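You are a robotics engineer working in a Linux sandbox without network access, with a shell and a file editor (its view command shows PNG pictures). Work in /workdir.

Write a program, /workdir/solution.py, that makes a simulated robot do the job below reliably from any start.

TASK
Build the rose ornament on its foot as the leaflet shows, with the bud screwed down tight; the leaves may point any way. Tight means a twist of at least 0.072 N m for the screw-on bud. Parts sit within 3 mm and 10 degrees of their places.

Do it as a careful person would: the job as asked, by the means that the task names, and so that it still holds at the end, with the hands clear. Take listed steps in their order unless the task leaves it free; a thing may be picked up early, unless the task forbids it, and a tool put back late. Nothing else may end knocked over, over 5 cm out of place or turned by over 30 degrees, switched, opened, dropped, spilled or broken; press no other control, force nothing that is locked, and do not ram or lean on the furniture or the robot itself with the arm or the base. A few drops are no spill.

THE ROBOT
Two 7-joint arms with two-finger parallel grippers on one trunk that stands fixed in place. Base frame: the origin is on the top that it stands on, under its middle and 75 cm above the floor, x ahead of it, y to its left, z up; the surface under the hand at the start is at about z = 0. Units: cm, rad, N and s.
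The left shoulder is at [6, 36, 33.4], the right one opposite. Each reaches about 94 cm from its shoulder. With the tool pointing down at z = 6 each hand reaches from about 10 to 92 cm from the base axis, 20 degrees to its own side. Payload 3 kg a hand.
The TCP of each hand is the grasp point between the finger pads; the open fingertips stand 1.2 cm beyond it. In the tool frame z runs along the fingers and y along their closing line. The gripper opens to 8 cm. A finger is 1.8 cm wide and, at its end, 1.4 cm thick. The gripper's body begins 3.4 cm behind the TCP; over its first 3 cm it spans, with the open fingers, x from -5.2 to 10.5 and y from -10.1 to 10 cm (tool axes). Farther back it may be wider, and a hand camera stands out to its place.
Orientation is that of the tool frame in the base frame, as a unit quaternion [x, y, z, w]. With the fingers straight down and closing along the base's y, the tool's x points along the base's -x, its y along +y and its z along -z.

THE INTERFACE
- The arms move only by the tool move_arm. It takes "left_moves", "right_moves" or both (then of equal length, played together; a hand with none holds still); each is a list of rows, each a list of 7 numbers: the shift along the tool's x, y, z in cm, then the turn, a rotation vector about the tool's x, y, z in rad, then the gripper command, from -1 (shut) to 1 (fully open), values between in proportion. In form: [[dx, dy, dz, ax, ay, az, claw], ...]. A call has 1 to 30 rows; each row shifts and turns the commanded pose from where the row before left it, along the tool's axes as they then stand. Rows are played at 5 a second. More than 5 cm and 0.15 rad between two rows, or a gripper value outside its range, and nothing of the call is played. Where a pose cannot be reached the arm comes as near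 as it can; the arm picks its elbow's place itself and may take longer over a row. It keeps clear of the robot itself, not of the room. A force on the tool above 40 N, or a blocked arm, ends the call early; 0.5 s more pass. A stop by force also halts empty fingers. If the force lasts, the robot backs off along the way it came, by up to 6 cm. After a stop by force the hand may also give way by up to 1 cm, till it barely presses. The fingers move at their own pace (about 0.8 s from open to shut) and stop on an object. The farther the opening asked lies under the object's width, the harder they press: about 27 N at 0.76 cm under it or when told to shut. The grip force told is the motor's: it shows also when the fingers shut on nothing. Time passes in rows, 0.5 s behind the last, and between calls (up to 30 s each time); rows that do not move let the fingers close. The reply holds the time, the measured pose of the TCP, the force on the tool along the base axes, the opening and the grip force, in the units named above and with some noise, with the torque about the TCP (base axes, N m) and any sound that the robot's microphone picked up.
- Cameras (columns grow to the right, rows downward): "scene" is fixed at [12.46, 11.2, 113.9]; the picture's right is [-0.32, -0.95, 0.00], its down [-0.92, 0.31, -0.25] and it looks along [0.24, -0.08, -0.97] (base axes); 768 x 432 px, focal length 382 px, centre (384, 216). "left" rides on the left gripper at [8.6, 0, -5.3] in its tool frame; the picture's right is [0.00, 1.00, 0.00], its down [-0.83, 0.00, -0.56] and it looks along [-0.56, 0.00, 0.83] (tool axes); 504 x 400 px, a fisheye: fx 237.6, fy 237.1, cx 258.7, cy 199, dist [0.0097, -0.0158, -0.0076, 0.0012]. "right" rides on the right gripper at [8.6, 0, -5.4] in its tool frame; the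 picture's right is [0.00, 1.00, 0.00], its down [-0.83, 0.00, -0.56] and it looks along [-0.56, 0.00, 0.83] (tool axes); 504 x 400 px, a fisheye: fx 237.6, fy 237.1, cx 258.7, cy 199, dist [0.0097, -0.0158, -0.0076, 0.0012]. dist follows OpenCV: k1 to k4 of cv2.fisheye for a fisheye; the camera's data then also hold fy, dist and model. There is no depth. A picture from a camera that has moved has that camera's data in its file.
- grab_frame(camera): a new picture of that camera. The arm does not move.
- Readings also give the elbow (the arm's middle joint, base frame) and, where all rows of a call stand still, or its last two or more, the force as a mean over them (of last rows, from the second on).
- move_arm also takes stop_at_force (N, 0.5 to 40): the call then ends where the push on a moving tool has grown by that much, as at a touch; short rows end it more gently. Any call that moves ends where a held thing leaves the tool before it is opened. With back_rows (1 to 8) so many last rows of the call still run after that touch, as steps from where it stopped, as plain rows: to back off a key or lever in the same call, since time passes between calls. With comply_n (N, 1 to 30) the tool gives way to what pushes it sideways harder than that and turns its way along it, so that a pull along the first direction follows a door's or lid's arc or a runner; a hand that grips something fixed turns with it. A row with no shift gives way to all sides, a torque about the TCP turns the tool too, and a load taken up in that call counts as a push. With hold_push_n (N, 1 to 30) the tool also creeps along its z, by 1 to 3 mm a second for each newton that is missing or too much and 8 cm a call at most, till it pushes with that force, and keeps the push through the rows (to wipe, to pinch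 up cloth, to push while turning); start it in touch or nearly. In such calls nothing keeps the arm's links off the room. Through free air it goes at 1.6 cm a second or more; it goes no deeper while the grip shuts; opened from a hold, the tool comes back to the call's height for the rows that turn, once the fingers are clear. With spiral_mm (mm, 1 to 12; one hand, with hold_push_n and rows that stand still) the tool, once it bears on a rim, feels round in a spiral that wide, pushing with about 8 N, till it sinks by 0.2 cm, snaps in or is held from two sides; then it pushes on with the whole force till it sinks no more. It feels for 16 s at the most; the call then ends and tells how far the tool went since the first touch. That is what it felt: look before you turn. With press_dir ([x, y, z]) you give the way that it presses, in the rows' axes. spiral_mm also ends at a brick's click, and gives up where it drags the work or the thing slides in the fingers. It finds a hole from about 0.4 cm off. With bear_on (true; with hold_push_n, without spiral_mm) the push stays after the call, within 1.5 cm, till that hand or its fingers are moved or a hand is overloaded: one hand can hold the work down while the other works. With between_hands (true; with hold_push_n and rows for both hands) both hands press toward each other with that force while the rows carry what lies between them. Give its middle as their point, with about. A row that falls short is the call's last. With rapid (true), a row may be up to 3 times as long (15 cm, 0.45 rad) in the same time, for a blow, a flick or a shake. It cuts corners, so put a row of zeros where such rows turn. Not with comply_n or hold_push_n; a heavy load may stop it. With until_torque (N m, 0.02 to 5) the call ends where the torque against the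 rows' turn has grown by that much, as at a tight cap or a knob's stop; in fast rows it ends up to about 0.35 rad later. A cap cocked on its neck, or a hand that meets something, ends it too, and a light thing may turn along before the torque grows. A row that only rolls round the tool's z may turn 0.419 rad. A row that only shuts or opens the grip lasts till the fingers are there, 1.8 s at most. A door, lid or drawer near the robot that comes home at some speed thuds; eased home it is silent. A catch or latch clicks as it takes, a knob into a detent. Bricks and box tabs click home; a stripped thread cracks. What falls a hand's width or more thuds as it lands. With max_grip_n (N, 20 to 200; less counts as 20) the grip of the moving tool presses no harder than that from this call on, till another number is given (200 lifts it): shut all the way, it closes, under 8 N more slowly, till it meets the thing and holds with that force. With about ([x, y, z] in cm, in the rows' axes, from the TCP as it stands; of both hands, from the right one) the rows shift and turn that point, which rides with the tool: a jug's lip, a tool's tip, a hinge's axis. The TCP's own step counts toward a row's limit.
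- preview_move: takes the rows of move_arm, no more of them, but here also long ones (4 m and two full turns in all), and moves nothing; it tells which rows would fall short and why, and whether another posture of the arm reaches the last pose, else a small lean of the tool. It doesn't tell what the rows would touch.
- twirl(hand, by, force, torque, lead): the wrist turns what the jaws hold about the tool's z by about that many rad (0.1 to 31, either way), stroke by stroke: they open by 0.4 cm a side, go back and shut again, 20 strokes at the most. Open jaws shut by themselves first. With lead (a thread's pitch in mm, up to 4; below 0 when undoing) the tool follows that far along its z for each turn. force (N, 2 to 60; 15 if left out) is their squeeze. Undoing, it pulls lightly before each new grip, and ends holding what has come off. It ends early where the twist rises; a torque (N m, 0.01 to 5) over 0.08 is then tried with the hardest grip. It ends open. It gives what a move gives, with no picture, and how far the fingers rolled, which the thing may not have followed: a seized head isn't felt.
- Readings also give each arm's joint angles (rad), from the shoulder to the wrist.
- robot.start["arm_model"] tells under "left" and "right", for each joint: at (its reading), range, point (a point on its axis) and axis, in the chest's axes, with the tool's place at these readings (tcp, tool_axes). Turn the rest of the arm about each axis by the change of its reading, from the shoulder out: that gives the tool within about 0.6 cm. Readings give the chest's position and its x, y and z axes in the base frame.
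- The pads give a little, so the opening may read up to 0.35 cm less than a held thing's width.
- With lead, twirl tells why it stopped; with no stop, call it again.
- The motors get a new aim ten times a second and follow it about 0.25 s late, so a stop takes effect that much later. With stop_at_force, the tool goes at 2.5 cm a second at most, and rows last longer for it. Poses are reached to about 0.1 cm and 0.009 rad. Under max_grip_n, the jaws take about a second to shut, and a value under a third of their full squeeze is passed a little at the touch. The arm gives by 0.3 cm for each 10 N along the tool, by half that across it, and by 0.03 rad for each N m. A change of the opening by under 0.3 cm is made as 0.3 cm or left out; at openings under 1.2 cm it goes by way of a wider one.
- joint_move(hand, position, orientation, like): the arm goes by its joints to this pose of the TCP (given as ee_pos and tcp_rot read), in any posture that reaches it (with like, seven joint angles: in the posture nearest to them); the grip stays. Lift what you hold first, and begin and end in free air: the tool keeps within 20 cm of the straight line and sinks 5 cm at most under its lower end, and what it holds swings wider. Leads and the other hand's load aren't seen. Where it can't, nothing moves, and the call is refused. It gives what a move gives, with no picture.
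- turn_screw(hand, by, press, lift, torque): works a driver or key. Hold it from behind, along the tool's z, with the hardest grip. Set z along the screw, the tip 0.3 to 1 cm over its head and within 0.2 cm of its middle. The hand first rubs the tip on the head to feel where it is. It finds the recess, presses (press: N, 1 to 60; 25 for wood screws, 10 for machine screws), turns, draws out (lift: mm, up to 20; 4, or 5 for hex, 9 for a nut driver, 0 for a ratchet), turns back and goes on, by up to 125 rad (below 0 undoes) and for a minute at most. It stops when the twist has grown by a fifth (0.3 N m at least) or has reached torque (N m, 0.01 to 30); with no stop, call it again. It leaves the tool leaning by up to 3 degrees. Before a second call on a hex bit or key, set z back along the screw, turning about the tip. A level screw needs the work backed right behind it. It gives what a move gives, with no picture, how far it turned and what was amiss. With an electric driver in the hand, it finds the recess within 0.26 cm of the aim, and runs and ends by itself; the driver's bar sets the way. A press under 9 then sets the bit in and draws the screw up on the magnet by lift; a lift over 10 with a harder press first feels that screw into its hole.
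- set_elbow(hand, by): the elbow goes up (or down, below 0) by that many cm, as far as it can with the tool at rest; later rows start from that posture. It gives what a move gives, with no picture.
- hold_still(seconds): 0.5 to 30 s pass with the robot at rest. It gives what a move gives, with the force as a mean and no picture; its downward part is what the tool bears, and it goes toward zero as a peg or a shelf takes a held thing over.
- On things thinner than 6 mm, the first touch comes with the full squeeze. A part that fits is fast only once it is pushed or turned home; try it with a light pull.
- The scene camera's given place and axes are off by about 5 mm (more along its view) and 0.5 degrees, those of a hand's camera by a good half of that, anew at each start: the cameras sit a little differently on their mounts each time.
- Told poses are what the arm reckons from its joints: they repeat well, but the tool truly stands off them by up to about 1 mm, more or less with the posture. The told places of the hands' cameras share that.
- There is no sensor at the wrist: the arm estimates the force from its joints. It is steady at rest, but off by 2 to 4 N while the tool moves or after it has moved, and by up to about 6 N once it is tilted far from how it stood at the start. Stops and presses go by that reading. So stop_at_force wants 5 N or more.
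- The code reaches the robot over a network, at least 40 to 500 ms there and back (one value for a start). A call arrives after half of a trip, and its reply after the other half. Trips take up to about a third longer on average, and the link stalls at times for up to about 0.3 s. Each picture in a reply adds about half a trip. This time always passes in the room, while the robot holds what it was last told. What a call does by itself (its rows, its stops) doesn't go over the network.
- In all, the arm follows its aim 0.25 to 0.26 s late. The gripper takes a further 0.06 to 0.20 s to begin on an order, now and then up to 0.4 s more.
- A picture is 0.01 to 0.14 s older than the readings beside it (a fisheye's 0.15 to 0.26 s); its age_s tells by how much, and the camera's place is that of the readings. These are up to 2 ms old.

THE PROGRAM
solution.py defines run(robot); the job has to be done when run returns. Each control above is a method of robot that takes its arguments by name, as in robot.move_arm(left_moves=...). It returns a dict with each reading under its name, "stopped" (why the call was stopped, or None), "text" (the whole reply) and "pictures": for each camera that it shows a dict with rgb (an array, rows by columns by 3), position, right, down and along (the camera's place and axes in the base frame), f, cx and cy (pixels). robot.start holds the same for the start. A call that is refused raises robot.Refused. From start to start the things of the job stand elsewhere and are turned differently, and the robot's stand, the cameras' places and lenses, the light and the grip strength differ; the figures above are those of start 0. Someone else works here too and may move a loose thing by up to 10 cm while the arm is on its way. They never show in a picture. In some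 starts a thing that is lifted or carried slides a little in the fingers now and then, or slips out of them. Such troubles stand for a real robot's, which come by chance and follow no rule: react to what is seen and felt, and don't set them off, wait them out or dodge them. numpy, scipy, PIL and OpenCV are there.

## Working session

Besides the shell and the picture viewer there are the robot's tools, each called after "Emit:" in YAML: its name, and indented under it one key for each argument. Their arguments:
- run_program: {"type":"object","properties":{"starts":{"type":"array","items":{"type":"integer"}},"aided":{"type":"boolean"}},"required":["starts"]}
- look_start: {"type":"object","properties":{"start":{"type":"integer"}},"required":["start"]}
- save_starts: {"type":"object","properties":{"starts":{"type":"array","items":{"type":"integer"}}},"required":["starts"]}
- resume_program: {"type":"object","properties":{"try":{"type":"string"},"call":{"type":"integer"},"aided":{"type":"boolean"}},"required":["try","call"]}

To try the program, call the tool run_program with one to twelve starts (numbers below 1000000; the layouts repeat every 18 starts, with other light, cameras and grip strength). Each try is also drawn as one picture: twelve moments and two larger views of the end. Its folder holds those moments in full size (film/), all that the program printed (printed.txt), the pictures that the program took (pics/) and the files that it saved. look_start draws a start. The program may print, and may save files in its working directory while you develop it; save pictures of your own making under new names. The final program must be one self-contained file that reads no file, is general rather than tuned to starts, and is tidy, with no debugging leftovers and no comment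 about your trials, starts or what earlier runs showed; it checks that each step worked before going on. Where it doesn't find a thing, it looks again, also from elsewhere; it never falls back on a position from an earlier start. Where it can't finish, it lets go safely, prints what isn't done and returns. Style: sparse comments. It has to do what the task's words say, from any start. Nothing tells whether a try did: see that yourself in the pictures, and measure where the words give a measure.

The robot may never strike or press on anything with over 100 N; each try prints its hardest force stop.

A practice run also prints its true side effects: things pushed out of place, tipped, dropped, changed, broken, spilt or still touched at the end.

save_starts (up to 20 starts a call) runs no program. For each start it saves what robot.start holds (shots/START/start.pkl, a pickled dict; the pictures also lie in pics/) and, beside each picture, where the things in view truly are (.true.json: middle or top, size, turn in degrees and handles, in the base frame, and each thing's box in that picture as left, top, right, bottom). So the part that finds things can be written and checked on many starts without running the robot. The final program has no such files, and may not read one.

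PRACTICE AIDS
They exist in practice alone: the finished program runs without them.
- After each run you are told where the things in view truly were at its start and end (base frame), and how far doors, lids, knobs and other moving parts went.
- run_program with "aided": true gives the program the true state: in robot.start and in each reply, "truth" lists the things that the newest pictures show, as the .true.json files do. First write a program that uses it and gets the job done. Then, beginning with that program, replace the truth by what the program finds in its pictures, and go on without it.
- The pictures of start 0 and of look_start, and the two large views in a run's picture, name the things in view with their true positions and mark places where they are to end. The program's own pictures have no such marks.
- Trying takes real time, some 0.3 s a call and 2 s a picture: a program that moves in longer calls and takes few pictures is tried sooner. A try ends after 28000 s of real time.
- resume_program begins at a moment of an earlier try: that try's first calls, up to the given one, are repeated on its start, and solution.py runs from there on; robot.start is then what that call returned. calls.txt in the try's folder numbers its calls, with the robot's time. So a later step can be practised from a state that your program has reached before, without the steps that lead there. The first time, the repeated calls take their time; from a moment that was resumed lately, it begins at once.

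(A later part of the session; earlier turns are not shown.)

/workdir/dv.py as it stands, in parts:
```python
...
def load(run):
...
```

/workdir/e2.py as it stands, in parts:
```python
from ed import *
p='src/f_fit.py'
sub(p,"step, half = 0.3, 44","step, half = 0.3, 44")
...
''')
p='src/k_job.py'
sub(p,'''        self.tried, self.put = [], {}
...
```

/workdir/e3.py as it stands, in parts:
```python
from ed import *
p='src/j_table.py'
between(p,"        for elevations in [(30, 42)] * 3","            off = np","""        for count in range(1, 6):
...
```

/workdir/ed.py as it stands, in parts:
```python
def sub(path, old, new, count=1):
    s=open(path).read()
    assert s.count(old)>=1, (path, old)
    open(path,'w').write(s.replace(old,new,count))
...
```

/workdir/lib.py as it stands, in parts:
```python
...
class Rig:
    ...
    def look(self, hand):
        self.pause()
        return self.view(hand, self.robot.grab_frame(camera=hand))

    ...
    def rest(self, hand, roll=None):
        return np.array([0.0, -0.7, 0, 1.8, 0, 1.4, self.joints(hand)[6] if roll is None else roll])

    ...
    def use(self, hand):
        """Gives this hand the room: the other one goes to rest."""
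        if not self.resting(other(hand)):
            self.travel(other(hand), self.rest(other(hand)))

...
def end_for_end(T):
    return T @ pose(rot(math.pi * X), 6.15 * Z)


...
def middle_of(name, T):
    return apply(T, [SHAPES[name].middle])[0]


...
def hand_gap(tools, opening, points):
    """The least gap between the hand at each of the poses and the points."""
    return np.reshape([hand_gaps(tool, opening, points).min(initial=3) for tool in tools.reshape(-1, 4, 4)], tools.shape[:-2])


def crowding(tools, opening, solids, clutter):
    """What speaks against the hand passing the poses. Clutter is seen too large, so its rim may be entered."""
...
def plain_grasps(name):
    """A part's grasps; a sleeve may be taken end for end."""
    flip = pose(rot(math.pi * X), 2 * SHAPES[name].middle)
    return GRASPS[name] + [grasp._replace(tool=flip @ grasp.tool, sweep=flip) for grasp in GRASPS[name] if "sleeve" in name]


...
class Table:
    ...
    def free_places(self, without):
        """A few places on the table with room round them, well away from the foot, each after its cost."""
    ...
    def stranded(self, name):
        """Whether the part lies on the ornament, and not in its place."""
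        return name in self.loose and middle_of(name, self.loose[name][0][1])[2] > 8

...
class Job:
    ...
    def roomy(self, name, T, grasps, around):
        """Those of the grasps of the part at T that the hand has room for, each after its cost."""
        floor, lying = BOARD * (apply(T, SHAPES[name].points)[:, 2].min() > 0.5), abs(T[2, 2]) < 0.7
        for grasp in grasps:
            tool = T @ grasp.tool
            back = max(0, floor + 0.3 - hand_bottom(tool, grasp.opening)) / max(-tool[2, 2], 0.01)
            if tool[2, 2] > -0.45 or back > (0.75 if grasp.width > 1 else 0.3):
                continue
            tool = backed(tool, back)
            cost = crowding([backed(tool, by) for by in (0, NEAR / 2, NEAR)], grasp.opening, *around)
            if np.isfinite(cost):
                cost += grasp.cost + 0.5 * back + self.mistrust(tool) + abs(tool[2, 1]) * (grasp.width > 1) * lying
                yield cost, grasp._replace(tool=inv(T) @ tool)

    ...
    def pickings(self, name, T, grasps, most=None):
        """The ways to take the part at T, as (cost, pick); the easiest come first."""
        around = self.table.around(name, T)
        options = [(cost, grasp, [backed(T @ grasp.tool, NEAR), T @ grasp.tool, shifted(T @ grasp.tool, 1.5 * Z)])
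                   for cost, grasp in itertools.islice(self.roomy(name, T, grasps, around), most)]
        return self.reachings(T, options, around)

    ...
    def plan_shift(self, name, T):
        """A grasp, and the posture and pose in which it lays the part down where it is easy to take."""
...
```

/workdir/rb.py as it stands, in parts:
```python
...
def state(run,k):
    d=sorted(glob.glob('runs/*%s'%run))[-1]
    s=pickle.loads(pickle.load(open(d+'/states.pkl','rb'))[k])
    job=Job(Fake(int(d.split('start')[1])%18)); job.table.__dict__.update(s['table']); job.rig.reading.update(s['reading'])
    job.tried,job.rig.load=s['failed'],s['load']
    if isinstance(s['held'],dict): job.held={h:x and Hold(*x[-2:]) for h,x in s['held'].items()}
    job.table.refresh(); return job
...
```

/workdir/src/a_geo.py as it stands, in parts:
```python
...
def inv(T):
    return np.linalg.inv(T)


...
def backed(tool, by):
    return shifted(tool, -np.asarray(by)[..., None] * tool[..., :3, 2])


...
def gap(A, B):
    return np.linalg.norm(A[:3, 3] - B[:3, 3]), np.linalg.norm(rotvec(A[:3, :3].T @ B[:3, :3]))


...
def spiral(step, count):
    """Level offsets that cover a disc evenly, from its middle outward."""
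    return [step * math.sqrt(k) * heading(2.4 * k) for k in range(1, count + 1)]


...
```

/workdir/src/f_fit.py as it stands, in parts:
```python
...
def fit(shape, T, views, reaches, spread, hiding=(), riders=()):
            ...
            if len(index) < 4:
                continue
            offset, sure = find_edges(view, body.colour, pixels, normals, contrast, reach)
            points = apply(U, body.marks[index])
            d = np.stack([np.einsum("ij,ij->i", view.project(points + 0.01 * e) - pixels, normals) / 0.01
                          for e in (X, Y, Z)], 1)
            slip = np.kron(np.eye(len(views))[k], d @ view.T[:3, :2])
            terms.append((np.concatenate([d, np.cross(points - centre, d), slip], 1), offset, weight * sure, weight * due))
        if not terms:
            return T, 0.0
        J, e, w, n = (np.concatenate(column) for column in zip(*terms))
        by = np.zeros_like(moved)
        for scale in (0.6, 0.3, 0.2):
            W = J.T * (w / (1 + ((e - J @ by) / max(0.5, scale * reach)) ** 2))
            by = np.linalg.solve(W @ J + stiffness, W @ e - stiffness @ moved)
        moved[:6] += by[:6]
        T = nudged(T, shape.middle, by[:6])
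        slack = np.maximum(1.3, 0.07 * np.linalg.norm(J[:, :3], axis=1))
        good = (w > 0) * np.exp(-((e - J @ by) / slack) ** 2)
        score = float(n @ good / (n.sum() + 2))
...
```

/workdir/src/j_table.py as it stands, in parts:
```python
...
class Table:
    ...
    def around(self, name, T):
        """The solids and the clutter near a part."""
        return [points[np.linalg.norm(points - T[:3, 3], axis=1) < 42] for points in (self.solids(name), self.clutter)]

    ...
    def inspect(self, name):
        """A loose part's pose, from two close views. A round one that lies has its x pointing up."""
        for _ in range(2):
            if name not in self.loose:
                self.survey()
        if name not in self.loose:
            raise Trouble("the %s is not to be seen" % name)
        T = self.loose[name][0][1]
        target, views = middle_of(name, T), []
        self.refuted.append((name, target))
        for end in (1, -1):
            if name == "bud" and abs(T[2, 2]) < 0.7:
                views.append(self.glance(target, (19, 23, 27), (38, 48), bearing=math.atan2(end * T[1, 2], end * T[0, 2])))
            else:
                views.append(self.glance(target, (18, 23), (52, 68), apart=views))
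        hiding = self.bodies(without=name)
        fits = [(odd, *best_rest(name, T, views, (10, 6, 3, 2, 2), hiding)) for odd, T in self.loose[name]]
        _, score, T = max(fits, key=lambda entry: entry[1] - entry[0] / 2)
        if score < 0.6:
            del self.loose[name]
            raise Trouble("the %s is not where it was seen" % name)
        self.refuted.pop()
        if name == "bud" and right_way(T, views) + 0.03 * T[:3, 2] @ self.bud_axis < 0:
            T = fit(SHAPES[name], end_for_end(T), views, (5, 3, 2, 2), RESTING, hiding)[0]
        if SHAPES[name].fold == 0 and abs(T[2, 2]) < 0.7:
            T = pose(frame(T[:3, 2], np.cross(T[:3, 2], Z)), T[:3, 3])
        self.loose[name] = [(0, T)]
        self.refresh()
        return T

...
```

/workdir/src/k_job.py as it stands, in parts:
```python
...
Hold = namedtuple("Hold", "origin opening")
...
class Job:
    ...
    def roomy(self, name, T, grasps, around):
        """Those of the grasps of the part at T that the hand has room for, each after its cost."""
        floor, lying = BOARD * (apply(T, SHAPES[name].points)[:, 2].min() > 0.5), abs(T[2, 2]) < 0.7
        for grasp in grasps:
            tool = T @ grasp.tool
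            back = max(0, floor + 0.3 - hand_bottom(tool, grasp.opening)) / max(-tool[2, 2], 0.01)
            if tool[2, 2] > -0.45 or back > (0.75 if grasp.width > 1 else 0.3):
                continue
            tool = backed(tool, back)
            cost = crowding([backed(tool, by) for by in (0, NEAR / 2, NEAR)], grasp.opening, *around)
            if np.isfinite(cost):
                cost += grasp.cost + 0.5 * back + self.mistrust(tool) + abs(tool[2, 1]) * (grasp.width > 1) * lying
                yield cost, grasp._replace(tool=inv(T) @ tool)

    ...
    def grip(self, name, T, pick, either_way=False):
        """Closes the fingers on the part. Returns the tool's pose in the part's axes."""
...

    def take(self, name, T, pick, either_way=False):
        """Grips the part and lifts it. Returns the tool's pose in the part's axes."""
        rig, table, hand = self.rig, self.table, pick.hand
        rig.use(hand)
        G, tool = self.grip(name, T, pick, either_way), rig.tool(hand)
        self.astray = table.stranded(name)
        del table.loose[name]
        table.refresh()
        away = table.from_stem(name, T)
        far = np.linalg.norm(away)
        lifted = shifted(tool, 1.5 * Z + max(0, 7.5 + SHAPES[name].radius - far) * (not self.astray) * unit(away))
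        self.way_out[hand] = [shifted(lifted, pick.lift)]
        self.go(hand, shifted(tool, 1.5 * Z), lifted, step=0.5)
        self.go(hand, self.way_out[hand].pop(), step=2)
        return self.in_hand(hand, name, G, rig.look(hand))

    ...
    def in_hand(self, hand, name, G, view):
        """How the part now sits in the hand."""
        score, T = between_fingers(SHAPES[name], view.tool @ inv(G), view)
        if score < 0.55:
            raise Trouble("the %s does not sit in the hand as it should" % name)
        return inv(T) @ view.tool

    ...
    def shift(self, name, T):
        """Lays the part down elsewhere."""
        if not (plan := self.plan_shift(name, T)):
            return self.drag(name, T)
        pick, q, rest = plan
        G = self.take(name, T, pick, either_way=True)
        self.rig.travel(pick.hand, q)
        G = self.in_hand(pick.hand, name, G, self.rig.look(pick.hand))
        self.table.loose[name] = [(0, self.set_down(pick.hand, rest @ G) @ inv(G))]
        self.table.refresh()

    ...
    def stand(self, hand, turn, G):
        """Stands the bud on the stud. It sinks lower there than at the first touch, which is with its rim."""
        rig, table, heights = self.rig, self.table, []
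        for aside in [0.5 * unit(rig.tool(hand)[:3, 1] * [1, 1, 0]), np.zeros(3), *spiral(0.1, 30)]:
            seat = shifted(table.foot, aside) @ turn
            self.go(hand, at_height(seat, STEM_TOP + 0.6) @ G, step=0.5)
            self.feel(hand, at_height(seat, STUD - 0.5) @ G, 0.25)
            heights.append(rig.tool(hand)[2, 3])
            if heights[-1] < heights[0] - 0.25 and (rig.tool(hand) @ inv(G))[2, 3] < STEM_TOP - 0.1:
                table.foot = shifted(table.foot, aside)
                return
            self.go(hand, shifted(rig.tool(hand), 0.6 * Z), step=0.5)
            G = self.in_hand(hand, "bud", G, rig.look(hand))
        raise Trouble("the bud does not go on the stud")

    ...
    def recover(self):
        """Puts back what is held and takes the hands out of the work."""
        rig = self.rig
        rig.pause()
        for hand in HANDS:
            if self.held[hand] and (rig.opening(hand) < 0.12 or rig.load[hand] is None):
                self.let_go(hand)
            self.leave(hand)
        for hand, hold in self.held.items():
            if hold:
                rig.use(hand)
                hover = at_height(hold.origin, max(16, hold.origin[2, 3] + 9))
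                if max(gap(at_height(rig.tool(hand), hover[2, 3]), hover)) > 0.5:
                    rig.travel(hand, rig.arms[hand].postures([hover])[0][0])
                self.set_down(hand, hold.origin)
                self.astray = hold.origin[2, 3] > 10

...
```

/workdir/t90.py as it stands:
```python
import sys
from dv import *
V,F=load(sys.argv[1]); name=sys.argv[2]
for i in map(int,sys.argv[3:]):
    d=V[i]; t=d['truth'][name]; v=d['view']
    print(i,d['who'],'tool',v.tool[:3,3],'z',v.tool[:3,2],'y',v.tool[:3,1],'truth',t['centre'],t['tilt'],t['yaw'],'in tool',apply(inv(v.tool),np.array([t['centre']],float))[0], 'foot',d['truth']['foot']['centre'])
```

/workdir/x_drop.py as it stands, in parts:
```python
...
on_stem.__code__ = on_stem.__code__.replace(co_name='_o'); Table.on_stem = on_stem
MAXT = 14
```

View /workdir/m0.png

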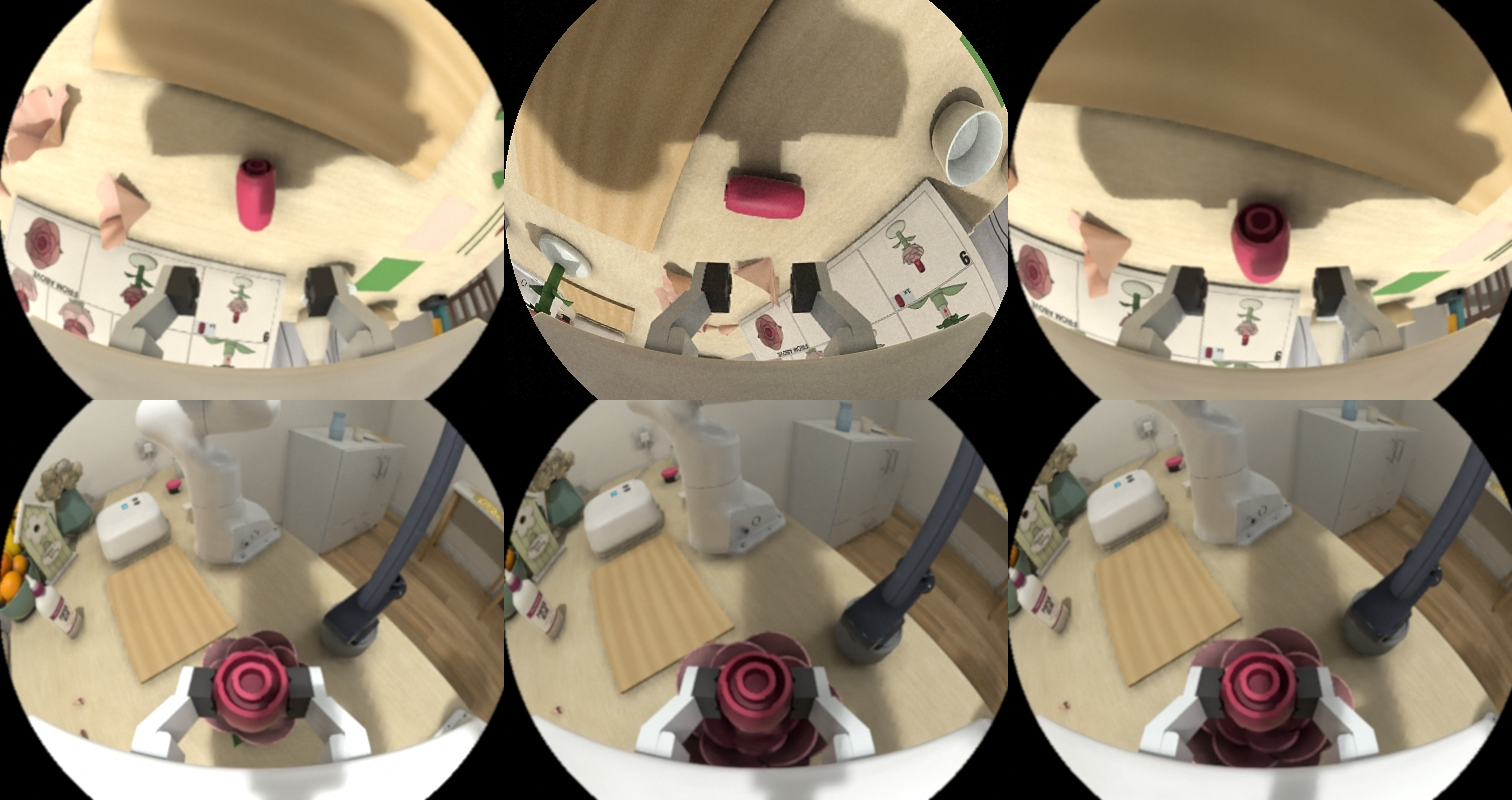

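```bash
cd /workdir && export OMP_NUM_THREADS=1; python3 t90.py 051_start183 bud 106 107 108 109 110 111 112 113 114 115 120 130 139 153 154 155 156 | cut -c1-260
```

```text
106 grip<take<add tool [41.76 28.9   5.06] z [ 0.3   0.1  -0.95] y [-0.32  0.95  0.  ] truth [44.2, 29.9, 1.6] 89 -73.0 in tool [-1.4   0.16  4.12] foot [21.9, 0.9, 8.7]
107 take<add<step tool [42.88 29.32 12.71] z [ 0.3   0.11 -0.95] y [-0.35  0.94 -0.  ] truth [44.3, 29.9, 12.5] 89 -72.0 in tool [-1.39  0.05  0.68] foot [21.9, 0.9, 8.7]
108 sight<sight<put_on tool [24.24  4.33 29.18] z [-0.56 -0.76 -0.34] y [-0.81  0.59  0.01] truth [24.1, 4.0, 27.7] 2 -81.0 in tool [-1.27 -0.09  0.83] foot [21.9, 0.9, 8.7]
109 stand<put_on<add tool [21.72  1.55 22.58] z [-0.56 -0.76 -0.34] y [-0.81  0.59  0.  ] truth [21.6, 1.2, 21.1] 2 -81.0 in tool [-1.27 -0.12  0.84] foot [21.9, 0.9, 8.7]
110 stand<put_on<add tool [22.04  1.27 22.6 ] z [-0.56 -0.76 -0.34] y [-0.81  0.59  0.01] truth [21.9, 0.9, 21.1] 2 -81.0 in tool [-1.28 -0.12  0.87] foot [21.9, 0.9, 8.7]
111 stand<put_on<add tool [22.06  1.35 22.6 ] z [-0.55 -0.75 -0.37] y [-0.81  0.58  0.01] truth [22.0, 1.0, 21.1] 2 -81.0 in tool [-1.28 -0.17  0.85] foot [21.9, 0.9, 8.7]
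112 stand<put_on<add tool [22.1   1.24 22.65] z [-0.55 -0.74 -0.39] y [-0.81  0.59  0.01] truth [22.0, 1.0, 21.2] 3 -81.0 in tool [-1.23 -0.07  0.8 ] foot [21.9, 0.9, 8.7]
113 stand<put_on<add tool [22.2   1.41 22.68] z [-0.54 -0.74 -0.4 ] y [-0.81  0.59  0.01] truth [22.1, 1.1, 21.2] 2 -81.0 in tool [-1.23 -0.11  0.87] foot [21.9, 0.9, 8.7]
114 stand<put_on<add tool [21.92  1.29 22.63] z [-0.53 -0.73 -0.43] y [-0.81  0.58  0.01] truth [21.9, 1.0, 21.1] 4 -81.0 in tool [-1.28 -0.17  0.88] foot [21.9, 0.9, 8.7]
115 stand<put_on<add tool [22.28  1.16 22.68] z [-0.54 -0.73 -0.42] y [-0.81  0.59  0.01] truth [22.2, 0.9, 21.2] 3 -81.0 in tool [-1.23 -0.11  0.86] foot [21.9, 0.9, 8.7]
120 stand<put_on<add tool [22.09  0.89 22.59] z [-0.54 -0.73 -0.43] y [-0.81  0.59  0.01] truth [22.0, 0.6, 21.1] 0 -81.0 in tool [-1.22 -0.12  0.9 ] foot [21.9, 0.9, 8.7]
130 stand<put_on<add tool [21.66  0.86 22.57] z [-0.53 -0.73 -0.43] y [-0.81  0.58  0.02] truth [21.5, 0.6, 21.1] 1 -80.0 in tool [-1.19 -0.05  0.91] foot [21.9, 0.9, 8.7]
139 stand<put_on<add tool [22.43  1.41 22.56] z [-0.53 -0.72 -0.44] y [-0.81  0.59  0.01] truth [22.3, 1.2, 21.2] 1 -80.0 in tool [-1.12 -0.04  0.81] foot [21.9, 1.0, 8.7]
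153 take<add<step tool [42.39 29.23 24.89] z [ 0.64  0.22 -0.74] y [ 0.33 -0.94  0.  ] truth [44.0, 29.9, 24.7] 89 -72.0 in tool [ 1.15 -0.1   1.32] foot [21.9, 1.0, 8.7]
154 sight<sight<put_on tool [23.67  3.58 30.95] z [-0.41 -0.57 -0.71] y [ 0.81 -0.58 -0.  ] truth [23.6, 3.3, 29.2] 1 -81.0 in tool [1.05 0.11 1.43] foot [21.9, 1.0, 8.7]
155 stand<put_on<add tool [22.41  1.04 22.93] z [-0.42 -0.58 -0.7 ] y [ 0.81 -0.58 -0.  ] truth [22.3, 0.7, 21.2] 1 -81.0 in tool [0.99 0.11 1.46] foot [21.9, 1.0, 8.7]
156 glance<on_stem<locate tool [25.01  7.37 28.36] z [-0.22 -0.38 -0.9 ] y [ 0.87 -0.5  -0.  ] truth [21.9, 0.9, 20.1] 0 -81.0 in tool [-2.85  0.54 10.55] foot [21.9, 0.9, 8.7]
```

```bash
cd /workdir && cat src/a_geo.py | sed -n 1,110p | grep -n "def spiral" -A6; for r in runs/04[3-9]* runs/05*; do n=$(awk '/^take bud/{k=$0; c=0} /feel<(stand|thread)/{c++} /^on_stem \[.bud/{if(k!="")print c, substr(k,11,26); k=""}' $r/log.txt | tr '\n' ';'); echo "$(basename $r) $n"; done | awk '{printf "%s | ", $0; if (NR%2==0) print ""}'
```

```text
101:def spiral(step, count):
102-    """Level offsets that cover a disc evenly, from its middle outward."""
103-    return [step * math.sqrt(k) * heading(2.4 * k) for k in range(1, count + 1)]
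104-
105-
106-def lattice(x, y, z, step):
107-    return np.stack(np.meshgrid(*(np.arange(*ends, step, dtype=np.float32) for ends in (x, y, z)), indexing="ij"), -1)
043_start126  | 043_start134  | 
043_start137  | 043_start144  | 
044_start134  | 045_start145  | 
045_start146  | 045_start147  | 
045_start148  | 046_start134  | 
047_start0  | 048_start149  | 
048_start150  | 048_start151  | 
048_start152  | 048_start153  | 
048_start155  | 048_start156  | 
048_start157  | 048_start158  | 
048_start159  | 048_start160  | 
048_start161  | 049_start162  | 
049_start163  | 049_start164  | 
049_start165  | 049_start166  | 
049_start167  | 049_start168  | 
049_start169  | 049_start170  | 
049_start171  | 049_start172  | 
049_start173  | 050_start147  | 
051_start174 0 right kind (4.5, 70) sweep;0 right kind (4.5, 70) sweep;0 left kind (2.4, 130) sweep;0 left kind sweep sweep 0.1/;0 right kind sweep sweep 0.0;0 right kind sweep sweep 0.3; | 051_start175 0 right kind (4.5, 70) sweep;0 right kind (4.5, 70) sweep;0 right kind (4.5, 70) sweep;0 left kind (2.4, 130) sweep;4 right kind (4.5, 70) sweep; | 
051_start176 0 right kind (4.5, 70) sweep;0 right kind (4.5, 70) sweep;0 right kind (4.5, 70) sweep; | 051_start177 0 right kind (4.5, 70) sweep;0 right kind (4.5, 70) sweep;0 right kind (4.5, 70) sweep;0 left kind (4.5, 70) sweep ;0 left kind (4.5, 70) sweep ;0 left kind (4.5, 70) sweep ;0 left kind (4.5, 70) sweep ; | 
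051_start178 0 right kind (4.5, 70) sweep; | 051_start179 0 left kind (4.5, 70) sweep ;0 left kind (4.5, 70) sweep ; | 
051_start180 0 left kind (4.5, 70) sweep ;0 left kind (4.5, 70) sweep ;0 left kind (4.5, 70) sweep ;0 left kind (4.5, 70) sweep ;0 left kind (4.5, 70) sweep ;0 left kind (4.5, 70) sweep ;0 right kind (4.5, 70) sweep; | 051_start183 0 right kind (4.6, -45) swee;4 right kind (4.6, -45) swee; | awk: fatal: cannot open file `runs/046_start134/log.txt' for reading: No such file or directory
awk: fatal: cannot open file `runs/047_start0/log.txt' for reading: No such file or directory
```

```bash
cd /workdir && for r in runs/03* runs/04* runs/050*; do [ -f $r/log.txt ] && awk -v r=$(basename $r) '/^take bud/{k=$0; c=0; z=""} /feel<(stand|thread)/{if(k!=""){c++; split($0,a,"["); split(a[2],b,"]"); n=split(b[1],q," "); z=z" "q[n]}} /^screw/{if(k!="" && c>3)print r, c, substr(k,11,22), z; if(k!="")print "N" > "/dev/stderr"; k=""}' $r/log.txt; done 2>/tmp/n | cut -c1-200; wc -l /tmp/n; cat src_048/k_job.py | sed -n '/def thread/,/def add/p'
```

```text
031_start73 5 right kind (4.5, 70) s  21.97 21.9 21.9 21.44 21.43
031_start83 4 right kind (4.5, 70) s  22.02 22.02 21.59 21.6
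031_start85 6 right kind (4.5, 70) s  22.04 22.03 22.06 22.06 21.61 21.61
031_start87 6 right kind (4.5, 70) s  21.84 21.84 21.85 21.85 21.45 21.43
031_start89 4 left kind (4.2, 60) sw  21.96 21.96 21.54 21.53
032_start78 9 left kind (4.5, 70) sw  21.84 21.84 21.79 21.79 21.81 21.8 21.69 21.35 21.35
032_start86 37 right kind (4.5, 70) s  22.1 21.98 21.98 21.96 21.95 21.98 21.98 21.98 21.98 21.96 21.97 21.99 21.99 21.97 21.96 21.99 21.99 21.98 21.98 21.95 21.95 22. 22. 21.97 21.98 21.97 21.97 21.9
033_start103 4 left kind (4.5, 70) sw  22. 22. 21.58 21.58
036_start36 4 right kind (4.6, -45)   22.29 22.25 21.83 21.84
040_start111 4 left kind (4.2, 60) sw  21.22 21.22 21.21 21.21
041_start138 9 right kind (4.2, 60) s  21.98 21.98 22. 21.99 21.99 21.99 21.98 21.55 21.55
041_start143 4 left kind (4.5, 70) sw  22. 22.01 21.58 21.57
043_start134 5 right kind (4.2, 60) s  21.84 21.79 21.79 21.44 21.44
048_start155 6 right kind (4.5, 70) s  22.06 22.06 22.05 22.05 21.63 21.62
049_start165 4 right kind (4.5, 70) s  22.07 22.07 21.36 21.35
53 /tmp/n
    def thread(self, hand, name, turn, G, lowest):
        """Lowers the part on the stem, feeling for the stem's end and then for its flats."""
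        rig, table = self.rig, self.table
        at_top = [pose(None, aside) for aside in (spiral(0.1, 30) if name == "bud" else spiral(0.2, 12))]
        at_shoulder = [pose(None, aside) for aside in spiral(0.055, 36)]
        if SHAPES[name].fold == 5:
            at_shoulder = [pose(None, aside) for aside in spiral(0.1, 20)]
            at_shoulder[8:8] = [pose(rot(sign * angle * DEG * Z)) for angle in (7, 14, 21, 28, 35) for sign in (1, -1)]
        through = STEM_TOP - 0.25 if name == "bud" else max(lowest + 0.25, SHOULDER - 0.8)
        foot = centre = table.foot
        start, deepest = STEM_TOP + 0.4, (np.inf, foot)
        while True:
            self.go(hand, at_height(foot @ turn, start) @ G, step=0.5)
            self.feel(hand, at_height(foot @ turn, lowest) @ G, 0.25)
            reached = (rig.tool(hand) @ inv(G))[2, 3]
            if reached < through:
                table.foot = foot
                return
            on_top = reached > STEM_TOP - 0.25
            if not on_top and start > STEM_TOP:
                centre, start = foot, SHOULDER + 0.9
            deepest = min(deepest, (reached, pose(centre[:3, :3], foot[:3, 3])), key=first)
            tries = at_top if on_top else at_shoulder
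            if not tries:
                raise Trouble("the %s does not go on the stem" % name)
            change = tries.pop(0)
            foot = (centre if change[:3, 3].any() else deepest[1]) @ change
            self.go(hand, at_height(rig.tool(hand) @ inv(G), max(start, reached + 0.3)) @ G, step=0.5)
            G = self.in_hand(hand, name, G, rig.look(hand))

    def add(self, name):
```

```bash
cd /workdir && export OMP_NUM_THREADS=1; cat ed.py; cat > t97.py <<'E'
import sys,time
from rb import *
for run in sys.argv[1:]:
    d=sorted(glob.glob('runs/*%s'%run))[-1]
    n=len(pickle.load(open(d+'/states.pkl','rb')))
    for k in range(n):
        job=state(run,k); t=job.table
        if 'bud' in t.loose and t.stranded('bud'):
            T=t.loose['bud'][0][1]; job.tried=[]
            if T[2,2]<0: T=end_for_end(T)
            t.loose['bud']=[(0,T)]
            t0=time.time()
            picks=job.pickings('bud',T,plain_grasps('bud'))
            print(run,k,'tilt %.0f'%np.degrees(np.arccos(T[2,2])),len(picks),[(round(c,1),p.hand[0],p.grasp.kind) for c,p in picks[:8]], len(t.free_places('bud')))
            p=job.plan_shift('bud',T)
            print('   ',p and (p[0].hand,p[0].grasp.kind,p[2][:3,3],p[2][:3,2]),'%.0f s'%(time.time()-t0))
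            break
E
python3 t97.py 051_start174 051_start175 051_start176 051_start177 051_start179 051_start180
```

```text
def sub(path, old, new, count=1):
    s=open(path).read()
    assert s.count(old)>=1, (path, old)
    open(path,'w').write(s.replace(old,new,count))
def between(path, a, b, new):
    s=open(path).read(); i=s.index(a); j=s.index(b,i) if b else len(s)
    open(path,'w').write(s[:i]+new+s[j:])
051_start174 5 tilt 72 14 [(np.float64(2.5), 'r', (4.5, 70)), (np.float64(2.7), 'l', (4.5, 70)), (np.float64(2.9), 'l', (4.5, 70)), (np.float64(3.1), 'r', (4.6, -45)), (np.float64(3.2), 'l', (4.6, -45)), (np.float64(3.2), 'r', (4.5, 70)), (np.float64(3.3), 'r', (4.6, -45)), (np.float64(3.5), 'l', (4.2, 50))] 3
    ('right', (4.5, 70), array([44.5 , 31.92,  1.66]), array([-0.79, -0.61, -0.  ])) 22 s
051_start175 6 tilt 56 59 [(np.float64(1.2), 'r', (4.5, 70)), (np.float64(1.2), 'l', (4.6, 0)), (np.float64(1.3), 'l', (4.6, 0)), (np.float64(1.4), 'l', (4.6, -25)), (np.float64(1.5), 'r', (4.6, 25)), (np.float64(1.5), 'l', (4.6, 25)), (np.float64(1.5), 'r', (4.6, -25)), (np.float64(1.6), 'l', (4.6, 0))] 3
    ('right', (4.5, 70), array([28.98, 28.88,  1.74]), array([ 0.96, -0.28, -0.  ])) 30 s
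051_start176 5 tilt 56 64 [(np.float64(1.5), 'r', (4.5, 70)), (np.float64(1.6), 'r', (4.6, 0)), (np.float64(1.6), 'r', (4.6, 0)), (np.float64(1.6), 'l', (4.5, 70)), (np.float64(1.6), 'r', (4.6, -25)), (np.float64(1.6), 'r', (4.6, 25)), (np.float64(1.7), 'r', (4.6, 0)), (np.float64(1.7), 'r', (4.6, 0))] 3
    ('right', (4.5, 70), array([28.86, 32.28,  1.86]), array([ 1.  , -0.09, -0.  ])) 33 s
051_start177 7 tilt 69 32 [(np.float64(1.3), 'r', (4.5, 70)), (np.float64(1.3), 'r', (4.5, 70)), (np.float64(1.4), 'l', (4.5, 70)), (np.float64(1.4), 'l', (4.5, 70)), (np.float64(1.5), 'r', (4.6, 25)), (np.float64(1.5), 'r', (4.6, -25)), (np.float64(1.6), 'l', (4.6, -25)), (np.float64(1.6), 'l', (4.6, 25))] 3
    ('right', (4.5, 70), array([30.68, 28.86,  2.05]), array([ 0.42, -0.91, -0.  ])) 28 s
051_start179 5 tilt 56 50 [(np.float64(1.4), 'l', (4.6, 0)), (np.float64(1.4), 'l', (4.6, 0)), (np.float64(1.5), 'l', (4.5, 70)), (np.float64(1.5), 'r', (4.6, 0)), (np.float64(1.5), 'r', (4.6, 0)), (np.float64(1.5), 'r', (4.5, 70)), (np.float64(1.6), 'l', (4.6, 25)), (np.float64(1.6), 'l', (4.6, -25))] 3
    ('left', (4.5, 70), array([ 42.98, -26.98,   1.81]), array([ 0.32,  0.95, -0.  ])) 29 s
051_start180 5 tilt 70 36 [(np.float64(1.2), 'l', (4.6, 25)), (np.float64(1.3), 'l', (4.6, -25)), (np.float64(1.4), 'r', (4.6, -25)), (np.float64(1.5), 'r', (4.6, 25)), (np.float64(1.7), 'l', (4.5, 70)), (np.float64(1.8), 'l', (4.5, 70)), (np.float64(1.9), 'r', (4.5, 70)), (np.float64(1.9), 'l', (4.6, 25))] 3
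    ('left', (4.5, 70), array([29.24, 27.52,  1.97]), array([ 0.88, -0.48, -0.  ])) 32 s
```

```bash
cd /workdir && export OMP_NUM_THREADS=1; cp -r src src_051; cat > e1.py <<'E'
from ed import *
sub('src/f_fit.py', '''        if not terms:
            return T, 0.0
''', '''        if not terms:
            score = 0.0
            continue
''')
sub('src/j_table.py', '''                self.loose[name] = [(0, T)]
                self.refuted.append((name, middle_of(name, T)))''', '''                self.loose[name] = [(0, end_for_end(T) if name == "bud" and T[2, 2] < 0 else T)]
                self.refuted.append((name, middle_of(name, T)))''')
sub('src/k_job.py', '''            tool = backed(tool, back)
            cost = crowding(''', '''            tool = backed(tool, back)
            if self.table.stranded(name) and hand_gap(tool, grasp.width, around[0]) < 0.1:
                continue
            cost = crowding(''')
sub('src/k_job.py', '''    def take(self, name, T, pick, either_way=False):
        """Grips the part and lifts it. Returns the tool's pose in the part's axes."""
        rig, table, hand = self.rig, self.table, pick.hand
        rig.use(hand)
        G, tool = self.grip(name, T, pick, either_way), rig.tool(hand)
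        self.astray = table.stranded(name)
''', '''    def take(self, name, T, pick, rest=None):
        """Grips the part and lifts it, for the stem or to lay it at rest. Returns the tool's pose in the part's axes."""
        rig, table, hand = self.rig, self.table, pick.hand
        rig.use(hand)
        G, tool = self.grip(name, T, pick, either_way=rest is not None), rig.tool(hand)
        self.astray = table.stranded(name)
        if self.astray:
            self.held[hand] = Hold(rest @ G, pick.grasp.opening)
''')
sub('src/k_job.py', 'G = self.take(name, T, pick, either_way=True)', 'G = self.take(name, T, pick, rest=rest)')
sub('src/k_job.py', 'self.astray = hold.origin[2, 3] > 10', 'self.astray = False')
sub('src/k_job.py', '*spiral(0.1, 30)]:', '*spiral(0.09, 40)]:')
sub('src/k_job.py', '''            G = self.in_hand(hand, "bud", G, rig.look(hand))
        raise''', '''            held = self.in_hand(hand, "bud", G, rig.look(hand))
            if gap(inv(held), inv(G))[0] > 0.4:
                G = held
        raise''')
E
python3 e1.py && ./mk.sh && python3 t97.py 051_start174 051_start176 051_start177 051_start180 | cut -c1-250; sed -n 225,262p src/k_job.py
```

```text
051_start174 5 tilt 72 0 [] 3
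    ('right', 'sweep', array([44.5 , 31.92,  1.64]), array([-0.79, -0.61, -0.  ])) 37 s
051_start176 5 tilt 56 54 [(np.float64(1.5), 'r', (4.5, 70)), (np.float64(1.6), 'r', (4.6, 0)), (np.float64(1.6), 'r', (4.6, 0)), (np.float64(1.6), 'l', (4.5, 70)), (np.float64(1.6), 'r', (4.6, -25)), (np.float64(1.6), 'r', (4.6, 25)), (np.float64(1.
    ('right', (4.5, 70), array([28.86, 32.28,  1.86]), array([ 1.  , -0.09, -0.  ])) 35 s
051_start177 7 tilt 69 22 [(np.float64(1.3), 'r', (4.5, 70)), (np.float64(1.3), 'r', (4.5, 70)), (np.float64(1.4), 'l', (4.5, 70)), (np.float64(1.4), 'l', (4.5, 70)), (np.float64(1.5), 'r', (4.6, 25)), (np.float64(1.5), 'r', (4.6, -25)), (np.float64(
    ('right', (4.5, 70), array([30.68, 28.86,  2.05]), array([ 0.42, -0.91, -0.  ])) 28 s
051_start180 5 tilt 70 30 [(np.float64(1.2), 'l', (4.6, 25)), (np.float64(1.3), 'l', (4.6, -25)), (np.float64(1.4), 'r', (4.6, -25)), (np.float64(1.5), 'r', (4.6, 25)), (np.float64(1.7), 'l', (4.5, 70)), (np.float64(1.8), 'l', (4.5, 70)), (np.float64
    ('left', (4.5, 70), array([29.24, 27.52,  1.97]), array([ 0.88, -0.48, -0.  ])) 33 s
            i = total.argmin()
            best = min(best, (total[i], pick, q[i], shifted(rests[i], fall[i] * Z)), key=first)
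        return best[1:]

    def plan_handover(self, name, giver, G):
        """The giving arm's posture and the other hand's pick, for a meeting over a free part of the table."""
        rig, table, taker, rng = self.rig, self.table, other(giver), np.random.default_rng(0)
        points = apply(G, hand_points(rig.opening(giver) + 1.5))
        rooms = [hand_gap(np.array([grasp.tool, backed(grasp.tool, NEAR)]), grasp.opening, points).min() for grasp in GRASPS[name]]
        grasps = [(grasp.cost + 1 / room, grasp) for room, grasp in zip(rooms, GRASPS[name]) if room > 0.6]
        meetings = np.tile(np.eye(4), (12000, 1, 1))
        meetings[:, :3, :3] = Rotation.from_quat(rng.normal(size=(12000, 4))).as_matrix()
        meetings[:, :3, 3] = rng.uniform((32, -36, 16), (56, 36, 36), (12000, 3))
        free = cKDTree([place[:2] for _, place in table.free_places(name)] + [self.held[giver].origin[:2, 3]])
        risks = 0.05 * meetings[:, 2, 3] + 0.15 * free.query(meetings[:, :2, 3])[0]

        def handy(hand, tools):
            return (tools[:, 2, 2] < 0.3) & (tools[:, 1, 2] * rig.arms[hand].side < 0)

        best = (np.inf,)
        for cost, grasp in sorted(grasps, key=first)[:10]:
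            tried = np.flatnonzero(handy(giver, meetings @ G) & handy(taker, meetings @ grasp.tool))
            tried = tried[risks[tried].argsort()[:240]]
            if not len(tried):
                continue
            tools = meetings[tried] @ grasp.tool
            (giving, given), (q, found) = rig.arms[giver].postures(meetings[tried] @ G), rig.arms[taker].postures(backed(tools, APART))
            passed, good = rig.follow(taker, q, [backed(tools, APART / 2), tools])
            good &= given & found & (rig.clearance(taker, q, giving) > 0) & (rig.working_room(taker, passed[:, -1]) > 1)
            cost += self.plan_place(taker, name, grasp.tool, self.placings(name, grasp.tool, grasp.opening))[0]
            total = np.where(good, cost + risks[tried] + rig.effort(giver, giving) + rig.effort(taker, q), np.inf)
            i = total.argmin()
            best = min(best, (total[i], giving[i], Pick(taker, grasp, q[i], None)), key=first)
        if not np.isfinite(best[0]):
            raise Trouble("the %s can't be passed to the other hand" % name)
        return best[1:]

    def grip(self, name, T, pick, either_way=False):
```

```bash
cd /workdir && export OMP_NUM_THREADS=1; sed -i 's/hand_gap(tool, grasp.width, around\[0\]) < 0.1:/hand_gap(tool, grasp.width, around[0]) < -0.05:/' src/k_job.py && ./mk.sh && python3 t97.py 051_start174 | cut -c1-250; sed -i 's/^DROP = .*/DROP = ["bud"]/; s/^MAXT = 14/MAXT = 6/' x_drop.py; cat lib.py x_dev.py x_drop.py > solution.py
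```

```text
051_start174 5 tilt 72 4 [(np.float64(2.9), 'l', (4.5, 70)), (np.float64(3.2), 'r', (4.5, 70)), (np.float64(3.3), 'r', (4.6, -45)), (np.float64(3.5), 'l', (4.6, -45))] 3
    () 24 s
```

```bash
cd /workdir && export OMP_NUM_THREADS=1; cat > e1.py <<'E'
from ed import *
sub('src/k_job.py', '''            if self.table.stranded(name) and hand_gap(tool, grasp.width, around[0]) < -0.05:
                continue
''', '')
sub('src/k_job.py', '''                yield cost, grasp._replace(tool=inv(T) @ tool)''', '''                pinches_more = self.table.stranded(name) and hand_gap(tool, grasp.width, around[0]) < 0
                yield cost + 1.5 * pinches_more, grasp._replace(tool=inv(T) @ tool)''')
E
python3 e1.py && ./mk.sh && python3 t97.py 051_start174 | cut -c1-250; cat lib.py x_dev.py x_drop.py > solution.py
```

```text
051_start174 5 tilt 72 14 [(np.float64(4.0), 'r', (4.5, 70)), (np.float64(4.2), 'l', (4.5, 70)), (np.float64(4.4), 'l', (4.5, 70)), (np.float64(4.6), 'r', (4.6, -45)), (np.float64(4.7), 'l', (4.6, -45)), (np.float64(4.7), 'r', (4.5, 70)), (np.float64
    ('right', 'sweep', array([44.5 , 31.92,  1.62]), array([-0.79, -0.61, -0.  ])) 29 s
```

```bash
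cd /workdir && export OMP_NUM_THREADS=1; sed -i 's/yield cost + 1.5 \* pinches_more/yield cost + pinches_more/' src/k_job.py && ./mk.sh && python3 t97.py 051_start174 | cut -c1-250; cat lib.py x_dev.py x_drop.py > solution.py
```

```text
051_start174 5 tilt 72 14 [(np.float64(3.5), 'r', (4.5, 70)), (np.float64(3.7), 'l', (4.5, 70)), (np.float64(3.9), 'l', (4.5, 70)), (np.float64(4.1), 'r', (4.6, -45)), (np.float64(4.2), 'l', (4.6, -45)), (np.float64(4.2), 'r', (4.5, 70)), (np.float64
    ('right', (4.5, 70), array([44.5 , 31.92,  1.66]), array([-0.79, -0.61, -0.  ])) 24 s
```

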